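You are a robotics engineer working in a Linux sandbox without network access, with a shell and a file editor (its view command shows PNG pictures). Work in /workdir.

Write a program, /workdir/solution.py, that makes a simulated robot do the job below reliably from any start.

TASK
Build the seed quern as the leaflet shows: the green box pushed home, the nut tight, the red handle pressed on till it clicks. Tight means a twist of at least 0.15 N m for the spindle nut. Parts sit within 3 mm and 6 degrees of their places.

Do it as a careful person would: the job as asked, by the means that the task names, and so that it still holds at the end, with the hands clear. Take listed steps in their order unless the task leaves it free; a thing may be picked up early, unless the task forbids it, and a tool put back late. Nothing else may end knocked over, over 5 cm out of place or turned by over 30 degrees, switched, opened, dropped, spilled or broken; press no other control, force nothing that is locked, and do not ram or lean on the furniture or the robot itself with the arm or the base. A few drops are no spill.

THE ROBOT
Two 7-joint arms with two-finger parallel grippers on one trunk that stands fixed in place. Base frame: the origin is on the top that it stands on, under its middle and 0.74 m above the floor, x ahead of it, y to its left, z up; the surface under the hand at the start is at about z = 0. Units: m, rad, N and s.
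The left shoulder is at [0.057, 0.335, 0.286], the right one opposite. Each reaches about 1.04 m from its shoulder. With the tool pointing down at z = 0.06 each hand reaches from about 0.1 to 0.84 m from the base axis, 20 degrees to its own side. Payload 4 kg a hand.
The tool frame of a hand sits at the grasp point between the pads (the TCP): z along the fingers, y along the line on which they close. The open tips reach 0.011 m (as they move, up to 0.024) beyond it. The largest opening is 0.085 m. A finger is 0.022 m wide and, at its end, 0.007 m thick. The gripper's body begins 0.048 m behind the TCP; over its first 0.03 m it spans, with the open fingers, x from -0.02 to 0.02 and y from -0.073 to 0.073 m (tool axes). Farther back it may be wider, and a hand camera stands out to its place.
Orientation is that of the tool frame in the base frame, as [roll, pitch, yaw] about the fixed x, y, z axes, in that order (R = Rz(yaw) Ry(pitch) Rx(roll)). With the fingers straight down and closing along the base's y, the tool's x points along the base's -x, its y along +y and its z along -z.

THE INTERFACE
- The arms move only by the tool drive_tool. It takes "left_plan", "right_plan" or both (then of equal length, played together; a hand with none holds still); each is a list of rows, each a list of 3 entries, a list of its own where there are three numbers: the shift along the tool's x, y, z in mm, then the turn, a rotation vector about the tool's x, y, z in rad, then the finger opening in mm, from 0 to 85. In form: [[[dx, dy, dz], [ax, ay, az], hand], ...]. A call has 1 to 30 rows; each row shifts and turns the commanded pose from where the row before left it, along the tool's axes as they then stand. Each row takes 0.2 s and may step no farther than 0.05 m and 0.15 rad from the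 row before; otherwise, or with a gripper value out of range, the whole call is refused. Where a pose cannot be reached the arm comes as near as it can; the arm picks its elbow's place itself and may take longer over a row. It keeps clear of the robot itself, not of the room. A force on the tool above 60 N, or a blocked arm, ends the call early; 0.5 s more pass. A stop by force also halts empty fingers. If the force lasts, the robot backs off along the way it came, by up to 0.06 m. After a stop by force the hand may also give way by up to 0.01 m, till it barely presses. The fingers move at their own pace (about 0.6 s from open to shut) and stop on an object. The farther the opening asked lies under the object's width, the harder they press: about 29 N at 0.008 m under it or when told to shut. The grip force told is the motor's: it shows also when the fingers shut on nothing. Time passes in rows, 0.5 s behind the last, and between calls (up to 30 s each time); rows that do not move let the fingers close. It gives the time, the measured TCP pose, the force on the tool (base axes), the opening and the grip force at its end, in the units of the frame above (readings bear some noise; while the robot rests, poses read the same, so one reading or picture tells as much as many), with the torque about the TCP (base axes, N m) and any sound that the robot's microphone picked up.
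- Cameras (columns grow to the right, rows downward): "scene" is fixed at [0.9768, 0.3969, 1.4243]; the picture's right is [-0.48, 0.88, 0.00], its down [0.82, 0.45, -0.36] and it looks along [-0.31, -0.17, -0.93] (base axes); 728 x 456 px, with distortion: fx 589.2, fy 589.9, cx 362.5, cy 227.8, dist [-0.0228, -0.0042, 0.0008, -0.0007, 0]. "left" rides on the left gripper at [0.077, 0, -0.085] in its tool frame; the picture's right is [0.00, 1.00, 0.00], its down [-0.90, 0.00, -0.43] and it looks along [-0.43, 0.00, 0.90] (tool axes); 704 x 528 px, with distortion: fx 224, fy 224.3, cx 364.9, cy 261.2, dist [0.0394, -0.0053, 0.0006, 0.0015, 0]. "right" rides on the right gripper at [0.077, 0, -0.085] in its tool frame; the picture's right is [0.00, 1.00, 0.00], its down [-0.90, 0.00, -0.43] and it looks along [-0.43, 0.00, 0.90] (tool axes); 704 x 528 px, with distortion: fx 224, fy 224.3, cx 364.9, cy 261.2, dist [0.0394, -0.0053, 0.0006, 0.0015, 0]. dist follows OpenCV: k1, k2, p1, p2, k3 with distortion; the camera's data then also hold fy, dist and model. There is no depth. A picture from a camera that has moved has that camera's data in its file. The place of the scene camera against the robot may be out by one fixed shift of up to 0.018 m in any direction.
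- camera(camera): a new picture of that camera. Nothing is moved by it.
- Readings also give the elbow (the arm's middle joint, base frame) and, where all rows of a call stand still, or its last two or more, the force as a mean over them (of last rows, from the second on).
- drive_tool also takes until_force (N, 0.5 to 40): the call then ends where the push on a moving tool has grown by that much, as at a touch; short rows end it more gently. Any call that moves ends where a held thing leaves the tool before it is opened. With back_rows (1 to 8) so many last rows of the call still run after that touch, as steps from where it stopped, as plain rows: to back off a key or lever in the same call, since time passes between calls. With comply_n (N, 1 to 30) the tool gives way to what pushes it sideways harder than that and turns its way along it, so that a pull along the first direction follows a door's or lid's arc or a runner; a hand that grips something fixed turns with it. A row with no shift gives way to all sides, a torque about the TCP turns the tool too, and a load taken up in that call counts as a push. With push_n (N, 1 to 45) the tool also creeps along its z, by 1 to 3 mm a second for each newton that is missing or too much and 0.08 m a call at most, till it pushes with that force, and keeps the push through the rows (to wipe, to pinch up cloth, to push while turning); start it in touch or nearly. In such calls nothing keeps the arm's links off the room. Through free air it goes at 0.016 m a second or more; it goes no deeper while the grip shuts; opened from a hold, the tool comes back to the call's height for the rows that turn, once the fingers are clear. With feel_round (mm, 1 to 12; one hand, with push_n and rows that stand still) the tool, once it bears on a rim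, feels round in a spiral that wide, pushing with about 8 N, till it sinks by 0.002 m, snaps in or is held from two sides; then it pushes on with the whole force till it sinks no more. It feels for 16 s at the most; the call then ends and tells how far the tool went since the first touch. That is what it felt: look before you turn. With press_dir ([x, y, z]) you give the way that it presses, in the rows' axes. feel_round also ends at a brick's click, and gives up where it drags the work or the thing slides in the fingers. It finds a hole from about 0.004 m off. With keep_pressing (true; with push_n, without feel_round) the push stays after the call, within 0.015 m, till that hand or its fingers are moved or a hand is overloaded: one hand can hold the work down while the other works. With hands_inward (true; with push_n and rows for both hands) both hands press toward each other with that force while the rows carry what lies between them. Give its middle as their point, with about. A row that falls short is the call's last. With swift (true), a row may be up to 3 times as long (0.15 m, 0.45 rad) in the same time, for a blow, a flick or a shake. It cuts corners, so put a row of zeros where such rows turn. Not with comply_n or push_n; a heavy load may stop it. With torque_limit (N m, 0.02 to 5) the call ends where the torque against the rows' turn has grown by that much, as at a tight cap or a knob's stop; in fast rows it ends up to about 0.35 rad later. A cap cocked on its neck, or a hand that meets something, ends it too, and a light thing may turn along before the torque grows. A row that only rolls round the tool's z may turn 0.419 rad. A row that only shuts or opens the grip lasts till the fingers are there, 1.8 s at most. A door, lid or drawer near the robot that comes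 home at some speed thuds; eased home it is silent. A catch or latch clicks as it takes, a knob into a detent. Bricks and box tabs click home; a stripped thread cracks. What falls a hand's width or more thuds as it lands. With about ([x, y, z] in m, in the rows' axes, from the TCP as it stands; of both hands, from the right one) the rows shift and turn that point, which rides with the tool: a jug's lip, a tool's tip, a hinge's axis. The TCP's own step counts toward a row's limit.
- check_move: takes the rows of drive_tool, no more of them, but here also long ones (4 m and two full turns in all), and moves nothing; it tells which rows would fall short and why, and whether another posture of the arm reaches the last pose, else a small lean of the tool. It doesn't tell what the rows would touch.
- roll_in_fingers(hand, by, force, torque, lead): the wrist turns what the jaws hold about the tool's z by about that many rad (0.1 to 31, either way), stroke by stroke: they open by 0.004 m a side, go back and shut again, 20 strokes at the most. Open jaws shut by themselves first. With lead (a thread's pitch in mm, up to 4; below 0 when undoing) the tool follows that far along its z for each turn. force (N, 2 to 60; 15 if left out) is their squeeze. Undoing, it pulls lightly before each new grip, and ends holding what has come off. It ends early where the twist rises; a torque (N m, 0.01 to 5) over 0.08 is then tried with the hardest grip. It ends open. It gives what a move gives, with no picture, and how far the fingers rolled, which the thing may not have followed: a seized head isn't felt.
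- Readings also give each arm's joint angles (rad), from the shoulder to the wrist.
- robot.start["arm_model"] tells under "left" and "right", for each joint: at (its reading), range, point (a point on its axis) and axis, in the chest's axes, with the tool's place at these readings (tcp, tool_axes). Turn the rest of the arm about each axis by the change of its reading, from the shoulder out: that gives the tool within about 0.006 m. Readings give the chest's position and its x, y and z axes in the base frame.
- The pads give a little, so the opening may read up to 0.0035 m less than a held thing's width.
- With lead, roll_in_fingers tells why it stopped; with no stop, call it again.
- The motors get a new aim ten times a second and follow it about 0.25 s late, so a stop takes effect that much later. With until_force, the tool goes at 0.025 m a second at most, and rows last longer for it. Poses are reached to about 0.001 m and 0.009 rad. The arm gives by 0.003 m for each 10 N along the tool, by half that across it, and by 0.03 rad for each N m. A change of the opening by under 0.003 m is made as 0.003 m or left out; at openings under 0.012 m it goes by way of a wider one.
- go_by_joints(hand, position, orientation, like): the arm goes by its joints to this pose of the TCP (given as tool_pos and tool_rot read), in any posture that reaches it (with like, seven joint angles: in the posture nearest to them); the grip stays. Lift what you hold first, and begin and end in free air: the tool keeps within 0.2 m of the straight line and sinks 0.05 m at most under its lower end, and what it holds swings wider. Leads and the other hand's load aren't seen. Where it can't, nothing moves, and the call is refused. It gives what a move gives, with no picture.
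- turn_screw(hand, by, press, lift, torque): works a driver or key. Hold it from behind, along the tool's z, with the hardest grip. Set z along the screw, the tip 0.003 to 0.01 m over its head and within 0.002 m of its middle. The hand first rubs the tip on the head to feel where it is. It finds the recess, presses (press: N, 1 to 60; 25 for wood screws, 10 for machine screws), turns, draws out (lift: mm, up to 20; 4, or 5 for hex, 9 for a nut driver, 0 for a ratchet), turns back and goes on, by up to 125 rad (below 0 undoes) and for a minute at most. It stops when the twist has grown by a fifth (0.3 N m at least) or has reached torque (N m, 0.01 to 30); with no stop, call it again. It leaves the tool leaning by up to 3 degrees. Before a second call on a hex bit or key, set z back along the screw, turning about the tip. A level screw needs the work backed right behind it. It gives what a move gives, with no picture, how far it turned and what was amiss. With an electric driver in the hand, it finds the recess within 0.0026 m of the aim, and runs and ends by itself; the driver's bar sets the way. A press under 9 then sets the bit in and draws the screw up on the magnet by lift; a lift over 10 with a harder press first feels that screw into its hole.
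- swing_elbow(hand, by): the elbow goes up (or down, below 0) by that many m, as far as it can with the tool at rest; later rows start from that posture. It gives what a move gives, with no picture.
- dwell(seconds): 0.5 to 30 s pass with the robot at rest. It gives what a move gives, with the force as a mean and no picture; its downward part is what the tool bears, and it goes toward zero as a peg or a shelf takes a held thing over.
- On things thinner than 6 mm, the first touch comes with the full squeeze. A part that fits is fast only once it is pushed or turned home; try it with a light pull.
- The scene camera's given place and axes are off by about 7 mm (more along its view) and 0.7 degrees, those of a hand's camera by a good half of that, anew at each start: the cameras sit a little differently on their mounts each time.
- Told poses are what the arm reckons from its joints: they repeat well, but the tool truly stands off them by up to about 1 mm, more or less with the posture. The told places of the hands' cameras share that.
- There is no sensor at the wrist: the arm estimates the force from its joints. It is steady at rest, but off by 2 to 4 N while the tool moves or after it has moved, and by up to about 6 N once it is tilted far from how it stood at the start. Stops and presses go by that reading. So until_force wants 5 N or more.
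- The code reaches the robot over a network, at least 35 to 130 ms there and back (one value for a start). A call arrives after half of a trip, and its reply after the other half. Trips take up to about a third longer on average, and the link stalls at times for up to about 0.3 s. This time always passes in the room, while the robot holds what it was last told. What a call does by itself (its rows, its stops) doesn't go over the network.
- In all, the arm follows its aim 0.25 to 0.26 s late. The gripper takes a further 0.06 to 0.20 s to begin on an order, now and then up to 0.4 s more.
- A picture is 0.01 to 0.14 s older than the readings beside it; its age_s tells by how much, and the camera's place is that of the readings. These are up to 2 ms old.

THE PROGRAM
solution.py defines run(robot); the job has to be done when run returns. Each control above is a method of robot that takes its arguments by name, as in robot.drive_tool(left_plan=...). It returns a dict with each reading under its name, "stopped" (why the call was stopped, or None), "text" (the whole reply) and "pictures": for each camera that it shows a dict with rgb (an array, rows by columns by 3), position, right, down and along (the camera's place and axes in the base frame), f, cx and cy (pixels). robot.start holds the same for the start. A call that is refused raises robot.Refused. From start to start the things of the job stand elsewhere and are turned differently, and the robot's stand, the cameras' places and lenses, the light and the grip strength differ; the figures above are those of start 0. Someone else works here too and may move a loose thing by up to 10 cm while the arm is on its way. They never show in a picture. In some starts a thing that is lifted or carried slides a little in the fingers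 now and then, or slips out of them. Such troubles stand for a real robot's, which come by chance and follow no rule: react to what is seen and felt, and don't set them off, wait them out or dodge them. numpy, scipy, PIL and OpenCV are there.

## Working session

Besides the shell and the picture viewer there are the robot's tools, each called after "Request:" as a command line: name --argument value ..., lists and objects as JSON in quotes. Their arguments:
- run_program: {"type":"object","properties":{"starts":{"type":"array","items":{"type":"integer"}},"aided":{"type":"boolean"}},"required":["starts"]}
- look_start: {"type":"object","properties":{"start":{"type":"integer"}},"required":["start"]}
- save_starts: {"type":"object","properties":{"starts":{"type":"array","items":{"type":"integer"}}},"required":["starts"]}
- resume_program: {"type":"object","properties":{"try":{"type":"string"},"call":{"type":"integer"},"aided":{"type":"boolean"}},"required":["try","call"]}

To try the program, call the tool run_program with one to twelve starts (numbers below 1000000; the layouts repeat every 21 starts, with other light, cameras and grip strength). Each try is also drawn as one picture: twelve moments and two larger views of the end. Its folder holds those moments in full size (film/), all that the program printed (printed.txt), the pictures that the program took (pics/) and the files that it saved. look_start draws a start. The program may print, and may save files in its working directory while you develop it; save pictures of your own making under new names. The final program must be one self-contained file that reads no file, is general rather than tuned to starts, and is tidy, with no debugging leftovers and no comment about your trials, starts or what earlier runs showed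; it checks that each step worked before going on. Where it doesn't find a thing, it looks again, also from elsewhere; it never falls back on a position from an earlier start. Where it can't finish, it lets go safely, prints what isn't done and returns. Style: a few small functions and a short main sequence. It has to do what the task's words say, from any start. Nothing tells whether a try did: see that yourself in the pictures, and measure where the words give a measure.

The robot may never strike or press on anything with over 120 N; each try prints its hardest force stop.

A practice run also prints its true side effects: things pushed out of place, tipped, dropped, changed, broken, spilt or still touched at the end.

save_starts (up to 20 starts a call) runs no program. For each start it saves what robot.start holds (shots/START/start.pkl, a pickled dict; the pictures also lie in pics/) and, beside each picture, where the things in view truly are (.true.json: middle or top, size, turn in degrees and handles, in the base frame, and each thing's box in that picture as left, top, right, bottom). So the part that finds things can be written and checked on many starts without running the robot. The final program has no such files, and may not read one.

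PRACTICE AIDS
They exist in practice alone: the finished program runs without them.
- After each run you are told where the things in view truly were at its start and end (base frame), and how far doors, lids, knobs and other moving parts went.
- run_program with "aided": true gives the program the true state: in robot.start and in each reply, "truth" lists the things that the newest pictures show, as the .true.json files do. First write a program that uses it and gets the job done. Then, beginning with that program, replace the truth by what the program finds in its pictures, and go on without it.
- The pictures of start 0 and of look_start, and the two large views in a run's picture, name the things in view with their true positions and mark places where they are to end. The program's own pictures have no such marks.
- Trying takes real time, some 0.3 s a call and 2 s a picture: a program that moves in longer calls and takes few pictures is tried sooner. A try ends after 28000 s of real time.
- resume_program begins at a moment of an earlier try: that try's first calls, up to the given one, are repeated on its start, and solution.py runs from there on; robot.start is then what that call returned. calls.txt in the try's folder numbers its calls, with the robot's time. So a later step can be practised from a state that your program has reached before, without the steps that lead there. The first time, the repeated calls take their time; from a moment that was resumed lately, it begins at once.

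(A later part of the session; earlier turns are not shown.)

```bash
cd /workdir && cat src/20_view.py src/30_find.py
```

```text
# ---------------------------------------------------------------- pictures

RAY_STEPS = np.r_[np.geomspace(0.7, 20, 14), np.arange(25, 200, 6)]


def camera_pose(picture):
    T = pose(np.array(picture["position"]) * 1000)
    T[:3, :3] = Rotation.from_matrix(np.array([picture[k] for k in ("right", "down", "along")]).T).as_matrix()
    return T


class View:
    """A picture from a hand's camera."""

    def __init__(self, picture, arm):
        self.arm, self.tool = arm, arm.tool.copy()
        self.focal, self.centre = np.array([picture["f"], picture["fy"]]), np.array([picture["cx"], picture["cy"]])
        self.lens = picture["dist"]
        self.rgb = cv2.GaussianBlur(picture["rgb"].astype(np.float32), (0, 0), 0.6)
        self.image = 2 * self.rgb - self.rgb.mean(2, keepdims=True)  # stronger colours tell wood from wood
        self.free = np.zeros(self.image.shape[:2], np.float32)
        self.free[4:-4, 4:-4] = 1
        self.hide(gripper(round(arm.gap)).pieces[:-2], self.tool)

    @property
    def camera(self):
        return self.tool @ self.arm.mount

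    @property
    def eye(self):
        return self.camera[:3, 3]

    def project(self, points):
        local = carry(inv(self.camera), points)
        depth = np.maximum(local[..., 2], 1)
        x, y = local[..., 0] / depth, local[..., 1] / depth
        k1, k2, p1, p2, k3 = self.lens
        r2 = np.minimum(x * x + y * y, 6)
        gain = 1 + r2 * (k1 + r2 * (k2 + r2 * k3)) + 2 * (p1 * y + p2 * x)
        return np.stack([x * gain + p2 * r2, y * gain + p1 * r2], -1) * self.focal + self.centre

    def hide(self, pieces, T):
        """Rules out the pixels that these pieces cover."""
        for piece in pieces:
            hull = cv2.convexHull(np.int32(self.project(carry(T, piece.wire[:, :3])).round()))
            cv2.fillConvexPoly(self.free, hull, 0)
            cv2.polylines(self.free, [hull], True, 0, 5)

    def grain(self):
        """How clear an edge each pixel lies on, times the cosine and sine of twice its normal's angle."""
        dx, dy = (cv2.Scharr(self.image, -1, *order) / 32 for order in ((1, 0), (0, 1)))
        doubled = np.dstack([(dx * dx - dy * dy).sum(2), 2 * (dx * dy).sum(2)])
        doubled = cv2.GaussianBlur(doubled, (0, 0), 0.7)
        size = norm(doubled, axis=2, keepdims=True) + 1e-6
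        return doubled / size * np.sqrt(size) / (np.sqrt(size) + 4)

    def outline(self, group, others=()):
        """The edge points of a group of bodies that are in sight, with their directions."""
        edges = np.vstack([carry_edges(body.T, body.shape.edges(carry(inv(body.T), self.eye))) for body in group])
        edges = edges[sample(self.free, self.project(edges[:, :3])) > 0.99]
        for blocker in (*group, *others):
            rays = self.eye - edges[:, :3]
            rays /= norm(rays, axis=1)[:, None]
            near = norm(np.cross(blocker.middle - self.eye, rays), axis=1) < blocker.shape.radius
            along = edges[near, None, :3] + rays[near, None] * RAY_STEPS[:, None]
            near[near] = (blocker.distance(along.reshape(-1, 3), 0).reshape(along.shape[:2]) < -0.3).any(1)
            edges = edges[~near]
        return edges

    def trace(self, edges):
        """Pixels and unit normals of edge points."""
        pixels = self.project(edges[:, :3])
        ahead = self.project(edges[:, :3] + 0.3 * edges[:, 3:]) - pixels
        return pixels, ahead[:, ::-1] * (-1, 1) / (norm(ahead, axis=1)[:, None] + 1e-9)

    def agreement(self, pixels, normals):
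        """For each edge point: 1 on a clear edge of its direction, 0 on none, -1 on one across it."""
        x, y = normals.T
        return (sample(self.grain, pixels) * np.c_[x * x - y * y, 2 * x * y]).sum(-1)

    def search(self, pixels, normals, reach):
        """How far along its normal the picture's edge lies from each point, and that edge's weight."""
        steps = np.arange(-reach - 1, reach + 1.01, 0.25)
        across = pixels[:, None] + normals[:, None] * steps[:, None]
        beside = (normals[:, ::-1] * (1, -1))[:, None]
        colours = sum(sample(self.image, across + k * beside, cv2.INTER_CUBIC) for k in (-1, 0, 1)) / 3
        slope = norm(colours[:, 4:] - colours[:, :-4], axis=2)
        before, here, after, steps = slope[:, :-2], slope[:, 1:-1], slope[:, 2:], steps[3:-3]
        merit = ((here >= before) & (here > after)) * np.minimum(here, 25) * np.exp(-(steps / reach) ** 2 * 1.4)
        best = np.arange(len(pixels)), merit.argmax(1)
        a, b, c = before[best], here[best], after[best]
        offset = steps[best[1]] + 0.125 * (a - c) / np.minimum(a - 2 * b + c, -1e-6)
        found = merit[best] > 0
        return offset * found, found * np.clip((b - 2) / 15, 0, 1)


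def sample(image, pixels, how=cv2.INTER_LINEAR):
    shape = pixels.shape[:-1] + image.shape[2:]
    if not pixels.size:
        return np.zeros(shape, np.float32)
    grid = np.float32(pixels).reshape(len(pixels), -1, 2)
    return cv2.remap(image, grid, None, how).reshape(shape)


# ---------------------------------------------------------------- fitting shapes to pictures

def align(group, views, others, slack, reaches=(4, 3, 2, 1.5, 1.5), axes=np.eye(3), tune=None):
    """The motion that lays the edges of a rigid group of bodies on those in the views.

    slack tells how far the group may be off in three shifts and three turns along the axes.
    With tune, an arm, the place of that arm's camera is corrected as well.
    """
    slack = np.r_[slack, (5, 5, 5, 1, 1, 1) if tune else ()] + 1e-6
    motion, gone = np.eye(4), np.zeros(len(slack))
    for stage, reach in enumerate(reaches):
        if stage in (0, len(reaches) - 2):
            moved = [body.at(motion @ body.T) for body in group]
            outlines = [carry_edges(inv(motion), view.outline(moved, others)) for view in views]
        pivot = carry(motion, group[0].middle)
        rows, offsets, weights = [], [], []
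        for view, outline in zip(views, outlines):
            edges = carry_edges(motion, outline)
            points, (pixels, normals) = edges[:, :3], view.trace(edges)
            pull = np.array([((view.project(points + 0.01 * e) - pixels) * normals).sum(1) / 0.01 for e in np.eye(3)]).T
            row = [pull @ axes, np.radians(np.cross(points - pivot, pull)) @ axes]
            if tune:
                own = view.camera[:3, :3]
                row += [-pull @ own, -np.radians(np.cross(points - view.eye, pull)) @ own]
            offset, weight = view.search(pixels, normals, reach)
            rows.append(np.hstack(row)), offsets.append(offset), weights.append(weight)
        rows, offsets, weights = map(np.concatenate, (rows, offsets, weights))
        step = np.zeros(len(slack))
        for spread in np.array([1, 0.5, 0.35, 0.25, 0.25]) * reach:
            trust = weights / (1 + ((offsets - rows @ step) / spread) ** 2)
            step = np.linalg.solve(rows.T * trust @ rows + np.diag(slack ** -2), rows.T * trust @ offsets - gone / slack ** 2)
        gone += step
        motion = pose(axes @ step[:3]) @ turned_about(pivot, axes @ step[3:6]) @ motion
        if tune:
            tune.mount = tune.mount @ pose(step[6:9], step[9:])
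    return motion


def refine(body, *given, **options):
    return body.at(align([body], *given, **options) @ body.T)


def marks(group, views, others):
    """For each edge point of the group that is in sight, how well its view bears it out."""
    return np.concatenate([np.zeros(0)] + [view.agreement(*view.trace(view.outline(group, others))) for view in views])


def support(group, views, others):
    """How well the views bear out the group's edges: near 0 if it is not there."""
    found = marks(group, views, others)
    return found.sum() / (len(found) + 20)


def sketch(view, bodies, others=(), size=400, pad=14):  # DEV
    uv = view.project(view.outline(bodies, others)[:, :3]); al = np.vstack([view.project(b.wire) for b in bodies])  # DEV
    lo = np.clip(al.min(0) - pad, 0, [680, 500]).astype(int); hi = np.clip(al.max(0) + pad, lo + 20, [704, 528]).astype(int)  # DEV
    s = size / max(hi - lo); im = np.clip(view.rgb * (.75 + .25 * view.free[..., None]), 0, 255).astype(np.uint8)  # DEV
    im = cv2.resize(im[lo[1]:hi[1], lo[0]:hi[0], ::-1], None, fx=s, fy=s, interpolation=cv2.INTER_CUBIC)  # DEV
    for u in (uv - lo + .5) * s - .5: cv2.circle(im, tuple(np.int32(u * 16)), 14, (0, 255, 0), -1, cv2.LINE_AA, 4)  # DEV
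    return im  # DEV


# ---------------------------------------------------------------- finding things

# Hue, saturation and brightness (logarithmic, against the grey board), each with its spread.
PAINTS = {
    "board": ((0, 999), (0.0, 0.035), (-0.05, 0.18)),
    "steel": ((55, 60), (0.05, 0.035), (0.25, 0.3)),
    "paper": ((0, 999), (0.02, 0.05), (0.7, 0.2)),
    "shade": ((0, 999), (0.02, 0.06), (-0.9, 0.4)),
    "brown": ((38, 6), (0.38, 0.12), (-0.3, 0.35)),
    "beige": ((54.5, 3), (0.38, 0.1), (0.15, 0.35)),
    "table": ((60.5, 2), (0.52, 0.05), (0.25, 0.2)),
    "green": ((125, 12), (0.18, 0.06), (-0.15, 0.5)),
    "brass": ((72, 4.5), (1.0, 0.4), (-0.6, 0.55)),
    "red": ((5, 7), (0.8, 0.25), (-0.3, 0.45)),
}
PAINT_OF = {"board": "board", "leaflet": "paper", "base": "brown", "deck": "brown", "box": "green", "runner": "beige",
            "bed stone": "steel", "hopper": "brass", "handle": "red", "pillar": "beige", "nut": "steel"}
WOOD = np.float32([0.256, 0.453])
CELL = 4
LEVELS = np.arange(5, 70, 8)
GRID = np.stack(np.meshgrid(np.arange(60, 920, CELL), np.arange(-620, 660, CELL), indexing="ij"), -1)


def grid_at(height):
    return np.dstack([GRID, np.full(GRID.shape[:2], height)])


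def paint_numbers(view):
    """For each pixel the number of the paint that it shows."""
    logs = np.log(view.rgb + 4)
    pixels = view.project(grid_at(BOARD_TOP)[::2, ::2])
    seen = sample(logs, pixels)[sample(view.free, pixels) > 0.99]
    seen = seen[(np.ptp(seen, axis=1) < 0.25) & (seen[:, 1] > np.log(50)) & (seen[:, 1] < np.log(150))]
    grey = np.median(seen, axis=0) if len(seen) > 100 else np.log([100, 100, 100])
    r, g, b = np.moveaxis(logs - np.float32(grey), 2, 0)
    tint = np.dstack([r - g, g - b])
    wood = np.float32((norm(tint - WOOD, axis=2) < 0.14) & (r + g + b > 0.1))
    wood = cv2.erode(wood, np.ones((13, 13)))[::4, ::4]
    sheen = cv2.GaussianBlur((tint[::4, ::4] - WOOD) * wood[..., None], (0, 0), 8)
    sheen /= cv2.GaussianBlur(wood, (0, 0), 8)[..., None] + 0.04
    tint -= cv2.resize(sheen, r.shape[::-1]) * np.minimum(norm(tint, axis=2, keepdims=True) / norm(WOOD), 1)
    colour = bearing(np.moveaxis(tint, 2, 0)), norm(tint, axis=2), (r + g + b) / 3
    misfit = [sum(((value - mean) / spread) ** 2 for value, (mean, spread) in zip(colour, paint)) for paint in PAINTS.values()]
    return np.where(np.min(misfit, axis=0) < 16, np.argmin(misfit, axis=0), 255).astype(np.uint8)


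def paint_votes(views):
    """For each paint, level and cell of the grid, the share of the views that see that paint there."""
    votes = np.zeros((len(PAINTS), len(LEVELS), *GRID.shape[:2]), np.float32)
    total = np.full(votes.shape[1:], 0.3, np.float32)
    for view in views:
        numbers = paint_numbers(view)
        for level, height in enumerate(LEVELS):
            points = grid_at(height)
            pixels = view.project(points)
            weight = sample(view.free, pixels) * np.minimum(400 / norm(points - view.eye, axis=2), 1.5) ** 2
            seen = sample(numbers, pixels, cv2.INTER_NEAREST)
            total[level] += weight
            for number in range(len(PAINTS)):
                votes[number, level] += weight * (seen == number)
    return dict(zip(PAINTS, votes / total))


def attitudes(name):
    """The ways in which a thing may rest, with its middle over the origin."""
    shape = SHAPES[name]
    if name == "leaflet":
        return [shift(z=BOARD_TOP) @ spin(a) @ pose(turn=(59, 0, 0)) for a in range(20, 161, 3)]
    if name == "board":
        return [spin(a) for a in range(0, 360, 3)]
    upright = [spin(a) for a in range(0, {"base": 360, "box": 360, "deck": 180}.get(name, 1), 6)]
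    lying = [spin(a) @ pose(turn=(0, 90, 0)) for a in range(0, {"handle": 360, "pillar": 180}.get(name, 0), 15)]
    centred = [T @ pose(-shape.middle) for T in upright + lying]
    return [shift(z=BOARD_TOP - carry(T, shape.wire)[:, 2].min()) @ T for T in centred]


def guesses(name, votes, taken):
    """Poses at which the thing's paint fills its shape and not its surroundings, the best first."""
    shape, paint, found = SHAPES[name], votes[PAINT_OF[name]], []
    for T in attitudes(name):
        wire = carry(T, shape.wire)
        span = int(np.abs(wire[:, :2]).max() / CELL) + 5
        levels = np.flatnonzero((LEVELS > wire[:, 2].min() - 2) & (LEVELS < wire[:, 2].max() + 2))
        levels = levels[:1] if name == "board" else levels
        steps = np.arange(-span, span + 1) * CELL
        points = np.stack(np.meshgrid(LEVELS[levels], steps, steps, indexing="ij"), -1)[..., [1, 2, 0]]
        depth = Body(shape, T).distance(points.reshape(-1, 3)).reshape(points.shape[:3])
        inside, around = depth < 1.5, (depth > 5) & (depth < 16)
        kernels = np.float32(inside / inside.sum() - 0.7 * around / around.sum())
        score = sum(cv2.filter2D(paint[level], -1, kernel, borderType=cv2.BORDER_CONSTANT) for level, kernel in zip(levels, kernels))
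        score[taken] = 0
        for i, j in np.argwhere((score == cv2.dilate(score, np.ones((5, 5)))) & (score > 0.06)):
            found.append((score[i, j], shift(*GRID[i, j]) @ T))
    return sorted(found, key=lambda guess: -guess[0])


def nearest_views(views, point, count):
    seeing = [view for view in views if sample(view.free, view.project(point[None]))[0] > 0.99]
    return sorted(seeing, key=lambda view: norm(view.eye - point))[:count]


def nudge(body, views):
    """The best of the small shifts of the body, judged by its edges, and its support."""
    shifts = np.array(list(itertools.product((-5, -2.5, 0, 2.5, 5), (-5, -2.5, 0, 2.5, 5), (0,))))
    merits, count = np.zeros(len(shifts)), 20
    for view in views:
        edges = view.outline([body])
        merits += view.agreement(view.project(edges[:, :3] + shifts[:, None]), view.trace(edges)[1]).sum(1)
        count += len(edges)
    return merits.max() / count, body.at(pose(shifts[merits.argmax()]) @ body.T)


def rests(body, ground):
    """The body set down on the ground; off the board's edge also tipped outward."""
    found = [body]
    for board in (thing for thing in ground if thing.name == "board"):
        x, y, _ = carry(inv(board.T), body.middle)
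        beyond, way = max((abs(x) - 420, (np.sign(x), 0, 0)), (abs(y) - 170, (0, np.sign(y), 0)))
        if beyond > 0:
            found = [body.at(shift(z=-BOARD_TOP) @ body.T)]
        for tilt in (14, 34) if -3 < beyond < body.shape.radius and body.T[2, 2] > 0.9 and body.name != "pillar" else ():
            tipped = body.at(turned_about(body.middle, tilt * np.cross(UP, board.T[:3, :3] @ way)) @ body.T)
            found.append(tipped.at(shift(z=-tipped.wire[:, 2].min()) @ tipped.T))
    return found


def settle(body, views, others, reaches=(5, 3.5, 2.5, 1.5, 1.5)):
    """Fits a loose thing; one that stands nearly upright is taken to stand upright."""
    body = refine(body, views, others, (9, 9, 3, 4, 4, 9), reaches)
    if angle_between(body.T[:3, 2], UP) < 5:
        upright = turned_about(body.middle, swing(body.T[:3, 2], UP)) @ body.T
        body = refine(body.at(upright), views, others, (9, 9, 1, 0, 0, 9), (2, 1.5))
    return body


def by_its_pin(runner, views, others):
    """The runner, turned to where its pin shows."""
    stone, pin = (Shape(piece) for piece in runner.shape.pieces)
    turned = [runner.T @ spin(angle) for angle in np.arange(0, 360, 1.5)]
    merits = [support([Body(pin, T)], views, [Body(stone, T), *others]) for T in turned]
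    log("pin", round(max(merits), 2), np.argmax(merits) * 1.5, round(np.sort(merits)[-12], 2))  # DEV
    if max(merits) < 0.15:
        return runner
    T = turned[int(np.argmax(merits))]
    seen = refine(Body(pin, T), views, [Body(stone, T), *others], (1, 1, 0, 0, 0, 0), (2, 1.5, 1.5))
    return runner.at(T @ spin(bearing(carry(inv(T), seen.middle))))


def right_way_round(body, views, others):
    """The body or its twin turned end for end, whichever the edges that tell them apart bear out."""
    if body.name == "runner":
        return by_its_pin(body, views, others)
    flip = {"box": spin(180), "base": spin(180), "handle": shift(z=68) @ pose(turn=(180, 0, 0))}.get(body.name)
    if flip is None:
        return body
    twins, merits = (body, settle(body.at(body.T @ flip), views, others, (3, 2, 1.5))), []
    for twin in twins:
        merits.append(0)
        for view in views:
            outline, flipped = view.outline([twin], others), twin.T @ flip
            shared = KDTree(carry(flipped, twin.shape.edges(carry(inv(flipped), view.eye))[:, :3]))
            merits[-1] += view.agreement(*view.trace(outline[shared.query(outline[:, :3])[0] > 2])).sum()
    log("way round", body.name, np.round(merits))  # DEV
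    return twins[int(np.argmax(merits))]


def no_room_for(name, known):
    """The cells of the grid where the thing cannot be."""
    taken = np.zeros(GRID.shape[:2], bool)
    for thing in known:
        if thing.name == "board":
            x, y, _ = np.moveaxis(carry(inv(thing.T), grid_at(0)), 2, 0)
            taken |= (np.abs(x) > 560) | (np.abs(y - 20) > 280) | (y < 170) & (name == "leaflet")
        else:
            taken |= np.min([thing.distance(grid_at(z).reshape(-1, 3)) for z in (15, 25)], axis=0).reshape(taken.shape) < 3
    return taken


def spot(name, views, votes, known):
    """Poses that the thing may have, each with its support, the best first."""
    tries = {"pillar": 75, "nut": 40}.get(name, 16)
    rough = []
    for _, T in guesses(name, votes, no_room_for(name, known))[:tries]:
        for body in rests(Body(SHAPES[name], T, name), known):
            rough.append(nudge(body, nearest_views(views, body.middle, 5)))
    found, others = [], [thing for thing in known if thing.name != "board"]
    reaches = (16, 12, 8, 5, 3, 2) if name in ("board", "leaflet") else (5, 3.5, 2.5, 1.5, 1.5)
    for _, body in sorted(rough, key=lambda guess: -guess[0])[:max(8, tries // 3)]:
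        near = nearest_views(views, body.middle, 6)
        if near:
            body = settle(body, near, others, reaches)
            found.append((support([body], near, others), body))
    return sorted(found, key=lambda guess: -guess[0])
```

```bash
cd /workdir && cat src/50_arm.py src/60_bench.py
```

```text
# ---------------------------------------------------------------- arms

class Arm:
    def __init__(self, robot, side):
        self.robot, self.side = robot, side
        self.sign = 1 if side == "left" else -1
        self.shoulder = np.array([58.0, 335 * self.sign, 286])
        self.rest = tool_at((450, 380 * self.sign, 290), 180)
        self.opening, self.sounds = 85.0, ""
        self.held, self.grip, self.width = None, None, None
        self.read(robot.start)
        self.aim = self.tool.copy()
        self.mount = inv(self.tool) @ camera_pose(robot.start["pictures"][side])

    def read(self, reply):
        self.tool = pose(np.array(reply[self.side + "_tool_pos"]) * 1000)
        self.tool[:3, :3] = Rotation.from_euler("xyz", reply[self.side + "_tool_rot"]).as_matrix()
        about = self.easy_yaw(self.tool[:3, 3]) - self.sign * np.degrees(reply[self.side + "_joint angles"][6])
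        self.yaw = about + wrap(split_tool(self.tool)[1] - about)
        self.gap = reply[self.side + "_finger_gap"] * 1000
        self.reply = reply
        self.sounds += str(reply.get("heard", ""))
        if self.held:
            self.held.T = self.tool @ self.grip
            if self.gap < self.width - 4.5:
                name, self.held = self.held.name, None
                raise Trouble(f"the {name} slipped out of the fingers")

    def reset(self):
        """Goes to the rest pose in the usual posture."""
        angles = Rotation.from_matrix(self.rest[:3, :3]).as_euler("xyz")
        self.read(self.robot.go_by_joints(hand=self.side, position=(self.rest[:3, 3] / 1000).tolist(),
                                          orientation=angles.tolist(), like=[0, 0.35, 0, 1.5, 0, 1.3, 0]))
        self.aim = self.tool.copy()

    def easy_yaw(self, p):
        """The yaw at which the wrist is in the middle of its range."""
        return 180 * self.sign + 1.1 * bearing(p - self.shoulder)

    def reaches(self, T):
        """Whether the wrist can be where this tool pose needs it, and bend as far, with the elbow up."""
        wrist = carry(T, (0, 0, -310)) - self.shoulder
        span = norm(wrist)
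        if not 260 < span < 724:
            return False
        along = (span ** 2 + 421 ** 2 - 314 ** 2) / (2 * span)
        elbow = along * unit(wrist) + np.sqrt(421 ** 2 - along ** 2) * unit(UP - wrist[2] * wrist / span ** 2)
        return angle_between(wrist - elbow, T[:3, 2]) < 113

    def ease(self, T):
        """The pose, leant toward the shoulder as far as the reach calls for."""
        p = T[:3, 3]
        way = unit(np.cross(UP, self.shoulder - p))
        leant = (turned_about(p, lean * way) @ T for lean in range(0, 41, 4))
        return next((T for T in leant if self.reaches(T)), T)

    def strain(self, T):
        """How awkward the pose is."""
        p, yaw, lean = split_tool(T)
        twist = abs(wrap(yaw - self.easy_yaw(p)))
        return norm(lean) / 5 + twist / 60 + max(twist - 120, 0) / 12 + norm(p - self.shoulder) / 300

    def bodies(self, T):
        """The hand and what it holds, with the tool at T."""
        return [Body(gripper(round(max(self.gap, self.opening))), T)] + ([self.held.at(T @ self.grip)] if self.held else [])

    def path(self, start, goal, step):
        """Evenly spaced poses up to the goal, turning the way the wrist can."""
        (p0, yaw0, lean0), (p1, yaw1, lean1) = split_tool(start), split_tool(goal)
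        yaw0 = self.yaw + wrap(yaw0 - self.yaw)
        yaw1, easy = yaw0 + wrap(yaw1 - yaw0), self.easy_yaw(p1)
        if abs(yaw1 - easy) > 185 and abs(yaw1 - yaw0) > 10:
            yaw1 = easy + wrap(yaw1 - easy)
        n = int(max(norm(p1 - p0) / step, (abs(yaw1 - yaw0) + norm(lean1 - lean0)) / 8)) + 1
        return [tool_at(p0 + t * (p1 - p0), yaw0 + t * (yaw1 - yaw0), lean0 + t * (lean1 - lean0))
                for t in np.arange(1, n + 1) / n]

    def follow(self, poses, **options):
        """Drives through the poses; tells whether the arm got to the last one."""
        for first in range(0, len(poses), 30):
            rows = []
            for T in poses[first:first + 30]:
                step, self.aim = inv(self.aim) @ T, T
                rows.append([step[:3, 3].tolist(), np.radians(turn_of(step)).tolist(), float(self.opening)])
            try:
                self.read(self.robot.drive_tool(**{self.side + "_plan": rows}, **options))
            finally:
                miss = inv(self.aim) @ self.tool
                short = self.reply["stopped"] or norm(miss[:3, 3]) > 5 or norm(turn_of(miss)) > 2.5
                self.aim = self.tool.copy() if short else self.aim @ pose(0.4 * miss[:3, 3], 0.4 * turn_of(miss))
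            if short:
                log("short", self.side, str(self.reply["stopped"])[:70], miss[:3, 3].round(1), turn_of(miss).round(1), self.reply[self.side + "_joint angles"])  # DEV
                return False
        return True

    def move(self, goal, step=40, **options):
        return self.follow(self.path(self.aim, goal, step) + [goal], **options)

    def feel(self, goal, force=8, step=3):
        """Moves slowly; tells whether it got there without meeting that force."""
        return self.move(goal, step, until_force=force)

    def press(self, force):
        """Pushes along the fingers with that force for a moment."""
        self.read(self.robot.drive_tool(**{self.side + "_plan": [[[0, 0, 0], [0, 0, 0], self.opening]] * 10}, push_n=force))
        self.aim = self.tool.copy()

    def roll(self, angle, torque):
        """Screws on what is between the fingers; tells whether it took that torque."""
        self.held = None
        self.read(self.robot.roll_in_fingers(hand=self.side, by=np.radians(angle), lead=THREAD_PITCH, torque=torque, force=20))
        self.aim, self.opening = self.tool.copy(), self.gap
        return "torque asked for" in str(self.reply["stopped"])

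    def fingers(self, opening):
        self.opening = float(np.clip(opening, 0, 85))
        self.follow([self.aim])

    def hold(self, part, width):
        """Shuts the fingers on the part, which they centre between them."""
        self.fingers(width - 10)
        if not -4.5 < self.gap - width < 3:
            self.fingers(width + 12)
            raise Trouble(f"the fingers missed the {part.name}")
        self.held, self.grip, self.width = part, inv(self.tool) @ part.T, width

    def release(self, room=12):
        self.held = None
        self.fingers(self.width + room)

    def look(self):
        view = View(self.robot.camera(camera=self.side)["pictures"][self.side], self)
        note_view(view)  # DEV
        return view


# ---------------------------------------------------------------- the workplace

SAFE_HEIGHT = 100
OVERVIEW = [(470, 100, 270), (560, 200, 180), (520, 300, 90), (450, 330, 0)]
LOOSE_PARTS = ["deck", "box", "runner", "bed stone", "hopper", "handle"] + ["pillar"] * 4 + ["nut"]


class Bench:
    """The arms and all that is known about the things around them."""

    def __init__(self, robot):
        self.arms = [Arm(robot, "left"), Arm(robot, "right")]
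        self.board, self.ground, self.fixed = None, [TABLE], []
        self.built, self.loose = [], []

    def things(self, *but):
        return [thing for thing in self.fixed + self.built + self.loose if thing not in but]

    def named(self, name):
        return next(thing for thing in self.loose + self.built if thing.name == name)

    def other(self, arm):
        return self.arms[arm is self.arms[0]]

    def arm_for(self, point):
        return min(self.arms, key=lambda arm: norm(arm.shoulder - point))

    def travel(self, arm, goal, alone=True):
        """Goes up, over and down to the goal; unless told otherwise the other arm gets out of the way first."""
        other = self.other(arm)
        if alone and norm(other.tool[:3, 3] - other.rest[:3, 3]) > 20:
            self.travel(other, other.rest, alone=False)
        obstacles = self.things(arm.held)
        for height in range(120, 381, 20):
            up, over = (arm.ease(shift(z=max(height - T[2, 3], 0)) @ T) for T in (arm.aim, goal))
            across = [arm.ease(T) for T in arm.path(up, over, 40)]
            passing = [arm.bodies(T) for T in [up] + across]
            if all(min(body.wire[:, 2].min() for body in hand) > SAFE_HEIGHT - 10 and clearance(hand, obstacles) > 18
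                   for hand in passing):
                break
        route = arm.path(arm.aim, up, 30) + across + arm.path(over, goal, 30) + [goal]
        if not arm.follow(smooth(arm, route)):
            raise Trouble(f"the {arm.side} arm did not get where it was sent")

    def look_from(self, arm, T):
        """A view from that tool pose, or from as far above it as keeps the hand clear."""
        if not arm.held:
            arm.opening = 85
        poses = [arm.ease(shift(z=up) @ T) for up in range(0, 300, 10)]
        self.travel(arm, next((T for T in poses if clearance(arm.bodies(T), self.things(arm.held)) > 15), poses[-1]))
        return sight_held(arm) if arm.held else arm.look()

    def runway(self):
        return Body(RUNWAY, self.built[0].T)


def smooth(arm, route):
    """The route without needless stops and with no step longer than a row may be."""
    poses = [arm.aim]
    for T in route[:-1]:
        step = inv(poses[-1]) @ T
        count = int(np.ceil(max(norm(step[:3, 3]) / 48, norm(turn_of(step)) / 8.4) - 0.001))
        poses += [poses[-1] @ pose(step[:3, 3] * k / count, turn_of(step) * k / count) for k in range(1, count + 1)]
    return poses[1:] + [route[-1]] * 2


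def overview(bench, offset=(0, 0, 0)):
    """Pictures of the whole workplace from both hands."""
    return [bench.look_from(arm, pose(offset) @ tool_at((x, y * arm.sign, 290), yaw * arm.sign))
            for arm in bench.arms for x, y, yaw in OVERVIEW]


def calibrate(bench, arm, base, far_view):
    """Corrects the place of the arm's camera by pictures of the base from three sides."""
    views = [far_view]
    for turn, height in ((90, 165), (0, 130), (-90, 130)):
        yaw = arm.easy_yaw(base.middle) + turn * arm.sign
        views.append(bench.look_from(arm, tool_at((*base.middle[:2], height), yaw) @ shift(x=-35)))
    mount = arm.mount
    fitted = refine(base, views, [], (9, 9, 0, 0, 0, 5), (16, 12, 9, 6, 4, 3, 2, 1.5, 1.5), tune=arm)
    log("calibrated", arm.side, fitted, [round(support([fitted], [v], []), 2) for v in views], (inv(mount) @ arm.mount)[:3, 3].round(1))  # DEV
    if min(support([fitted], [view], []) for view in views[1:]) < 0.55:
        arm.mount = mount
        raise Trouble("the base is not where it seemed to be")
    base.T = fitted.T
    return views[1:]


def only(name, views, votes, known):
    merit, body = next(iter(spot(name, views, votes, known)), (0, None))
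    if merit < 0.35:
        raise Trouble(f"the {name} is not to be seen")
    return right_way_round(body, nearest_views(views, body.middle, 6), [])


def survey(bench, offset):
    """Finds the board, the leaflet and the base, calibrates the cameras, and finds the loose parts."""
    bench.fixed, bench.built, bench.loose = [], [], []
    views = overview(bench, offset)
    votes = paint_votes(views)
    board = only("board", views, votes, [])
    bench.fixed = [only("leaflet", views, votes, [board])]
    base = only("base", views, votes, [board])
    base.T = pose((*base.T[:2, 3], BOARD_TOP), (0, 0, bearing(base.T[:, 0])))
    for arm in bench.arms[::-1]:
        views += calibrate(bench, arm, base, next(view for view in views if view.arm is arm))
    bench.board, bench.built = settle(board, views, []), [base]
    bench.ground = [TABLE, Body(Shape(board.shape.pieces[0]), bench.board.T)]
    bench.fixed = [settle(bench.fixed[0], views, []), Body(Shape(*board.shape.pieces[1:]), bench.board.T, "rack")]
    parts = [Body(SHAPES[name], None, name) for name in LOOSE_PARTS]
    locate(bench, parts, views)
    log("board", bench.board, *bench.fixed)  # DEV


def locate(bench, parts, views=None):
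    """Finds these loose parts, looking again and from elsewhere as long as one is missing."""
    parts = list(parts)
    bench.loose = [part for part in bench.loose if part not in parts]
    for offset in [(0, 0, 0), (70, 50, -60), (-10, -60, -30)]:
        views = views or overview(bench, offset)
        votes = paint_votes(views)
        for name in dict.fromkeys(part.name for part in parts):
            wanted = [part for part in parts if part.name == name]
            doubts = 0
            for merit, body in spot(name, views, votes, [bench.board] + bench.things()):
                if not wanted or merit < 0.12 or doubts > 3:
                    break
                if any(thing.distance(body.middle[None])[0] < 6 for thing in bench.things()):
                    continue
                body = right_way_round(body, nearest_views(views, body.middle, 6), bench.things())
                log("spotted", round(merit, 2), body)  # DEV
                if merit > SURE.get(name, 0.45) or examine(bench, bench.arm_for(body.middle), body):
                    wanted[0].T = body.T
                    bench.loose.append(wanted[0])
                    parts.remove(wanted.pop(0))
                else:
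                    doubts += 1
        if not parts:
            return
        views = None
    bench.loose += [part for part in parts if part.T is not None]
    raise Trouble(f"the {parts[0].name} is not to be found")


SURE = {"pillar": 0.4, "handle": 0.35, "nut": 0.6}


def examine(bench, arm, part):
    """Measures a loose part from two sides; gives the views, or nothing if it is not there."""
    middle, others = part.middle, bench.things(part)
    height = max(part.wire[:, 2].max() + 45, 60 + part.shape.radius, SAFE_HEIGHT + 20)
    easy = arm.easy_yaw(middle)
    yaws = sorted((easy - 50, easy + 50), key=lambda yaw: abs(yaw - arm.yaw))
    views = [bench.look_from(arm, tool_at((*middle[:2], height), yaw)) for yaw in yaws]
    seen = settle(nudge(part, views)[1], views, others)
    seen = right_way_round(seen, views, others)
    merits = [support([seen], [view], others) for view in views]
    log("examined", np.round(merits, 2), seen, "moved", (seen.middle - part.middle).round(1))  # DEV
    show(views, [seen], others)  # DEV
    if np.mean(merits) < 0.6 * SURE.get(part.name, 0.6) + 0.03 or min(merits) < 0.12:
        return []
    part.T = seen.T
    return views


def gone(bench, part, views):
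    """Whether the views show that a loose part is no longer where it was; if it is there, its pose is renewed."""
    views, others = nearest_views(views, part.middle, 4), bench.things(part)
    if len(marks([part], views, others)) < 0.4 * len(part.shape.wire):
        return False
    seen = settle(nudge(part, views)[1], views, others)
    merit = support([seen], views, others)
    if merit < 0.35 or norm(seen.middle - part.middle) > 3: log("neighbour", part, round(merit, 2), (seen.middle - part.middle).round(1))  # DEV
    if merit > 0.4:
        part.T = seen.T
    return merit < 0.17


def sight_quern(bench, arm, views):
    """Brings the place of what is built so far up to date."""
    others = bench.things(arm.held, *bench.built)
    motion = align(bench.built, views, others, (5, 5, 1, 0, 0, 2), (6, 4, 3, 2, 1.5, 1.5))
    moved = [part.at(motion @ part.T) for part in bench.built]
    merit = support(moved, views, others)
    log("quern", round(merit, 2), (moved[0].middle - bench.built[0].middle).round(1), turn_of(motion)[2].round(2))  # DEV
    show(views[-1:], moved, others)  # DEV
    if merit < 0.3:
        raise Trouble("the quern is not where it was")
    for part, now in zip(bench.built, moved):
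        part.T = now.T


def sight_held(arm):
    """Measures how the part sits in the fingers; gives the view, with the part ruled out."""
    view, part, axes = arm.look(), arm.held, arm.tool[:3, :3]
    seen = refine(part, [view], [], (0.12, 0.5, 0.12, 0.2, 0.12, 0.5), (3, 2, 1.5, 1.5), axes)
    slid = [refine(part.at(pose(axes @ slide) @ part.T), [view], [], (1, 0.5, 2, 0.2, 2, 2), (6, 4, 3, 2, 1.5, 1.5), axes)
            for slide in ((0, 0, 0), (0, 0, 4), (0, 0, 8), (0, 0, 13))]
    merits = [support([fit], [view], []) for fit in slid]
    log("held", part.name, round(support([seen], [view], []), 2), np.round(merits, 2), axes.T @ (seen.middle - part.middle), "free", axes.T @ (slid[int(np.argmax(merits))].middle - part.middle), turn_of(inv(arm.tool) @ slid[int(np.argmax(merits))].T @ inv(arm.grip)).round(1), "gap", round(arm.gap, 1))  # DEV
    if max(merits) > support([seen], [view], []) + 0.1:
        log("SLID")  # DEV
        seen = slid[int(np.argmax(merits))]
    show([view], [seen], [])  # DEV
    part.T, arm.grip = seen.T, inv(arm.tool) @ seen.T
    view.hide(part.shape.pieces, part.T)
    return view
```

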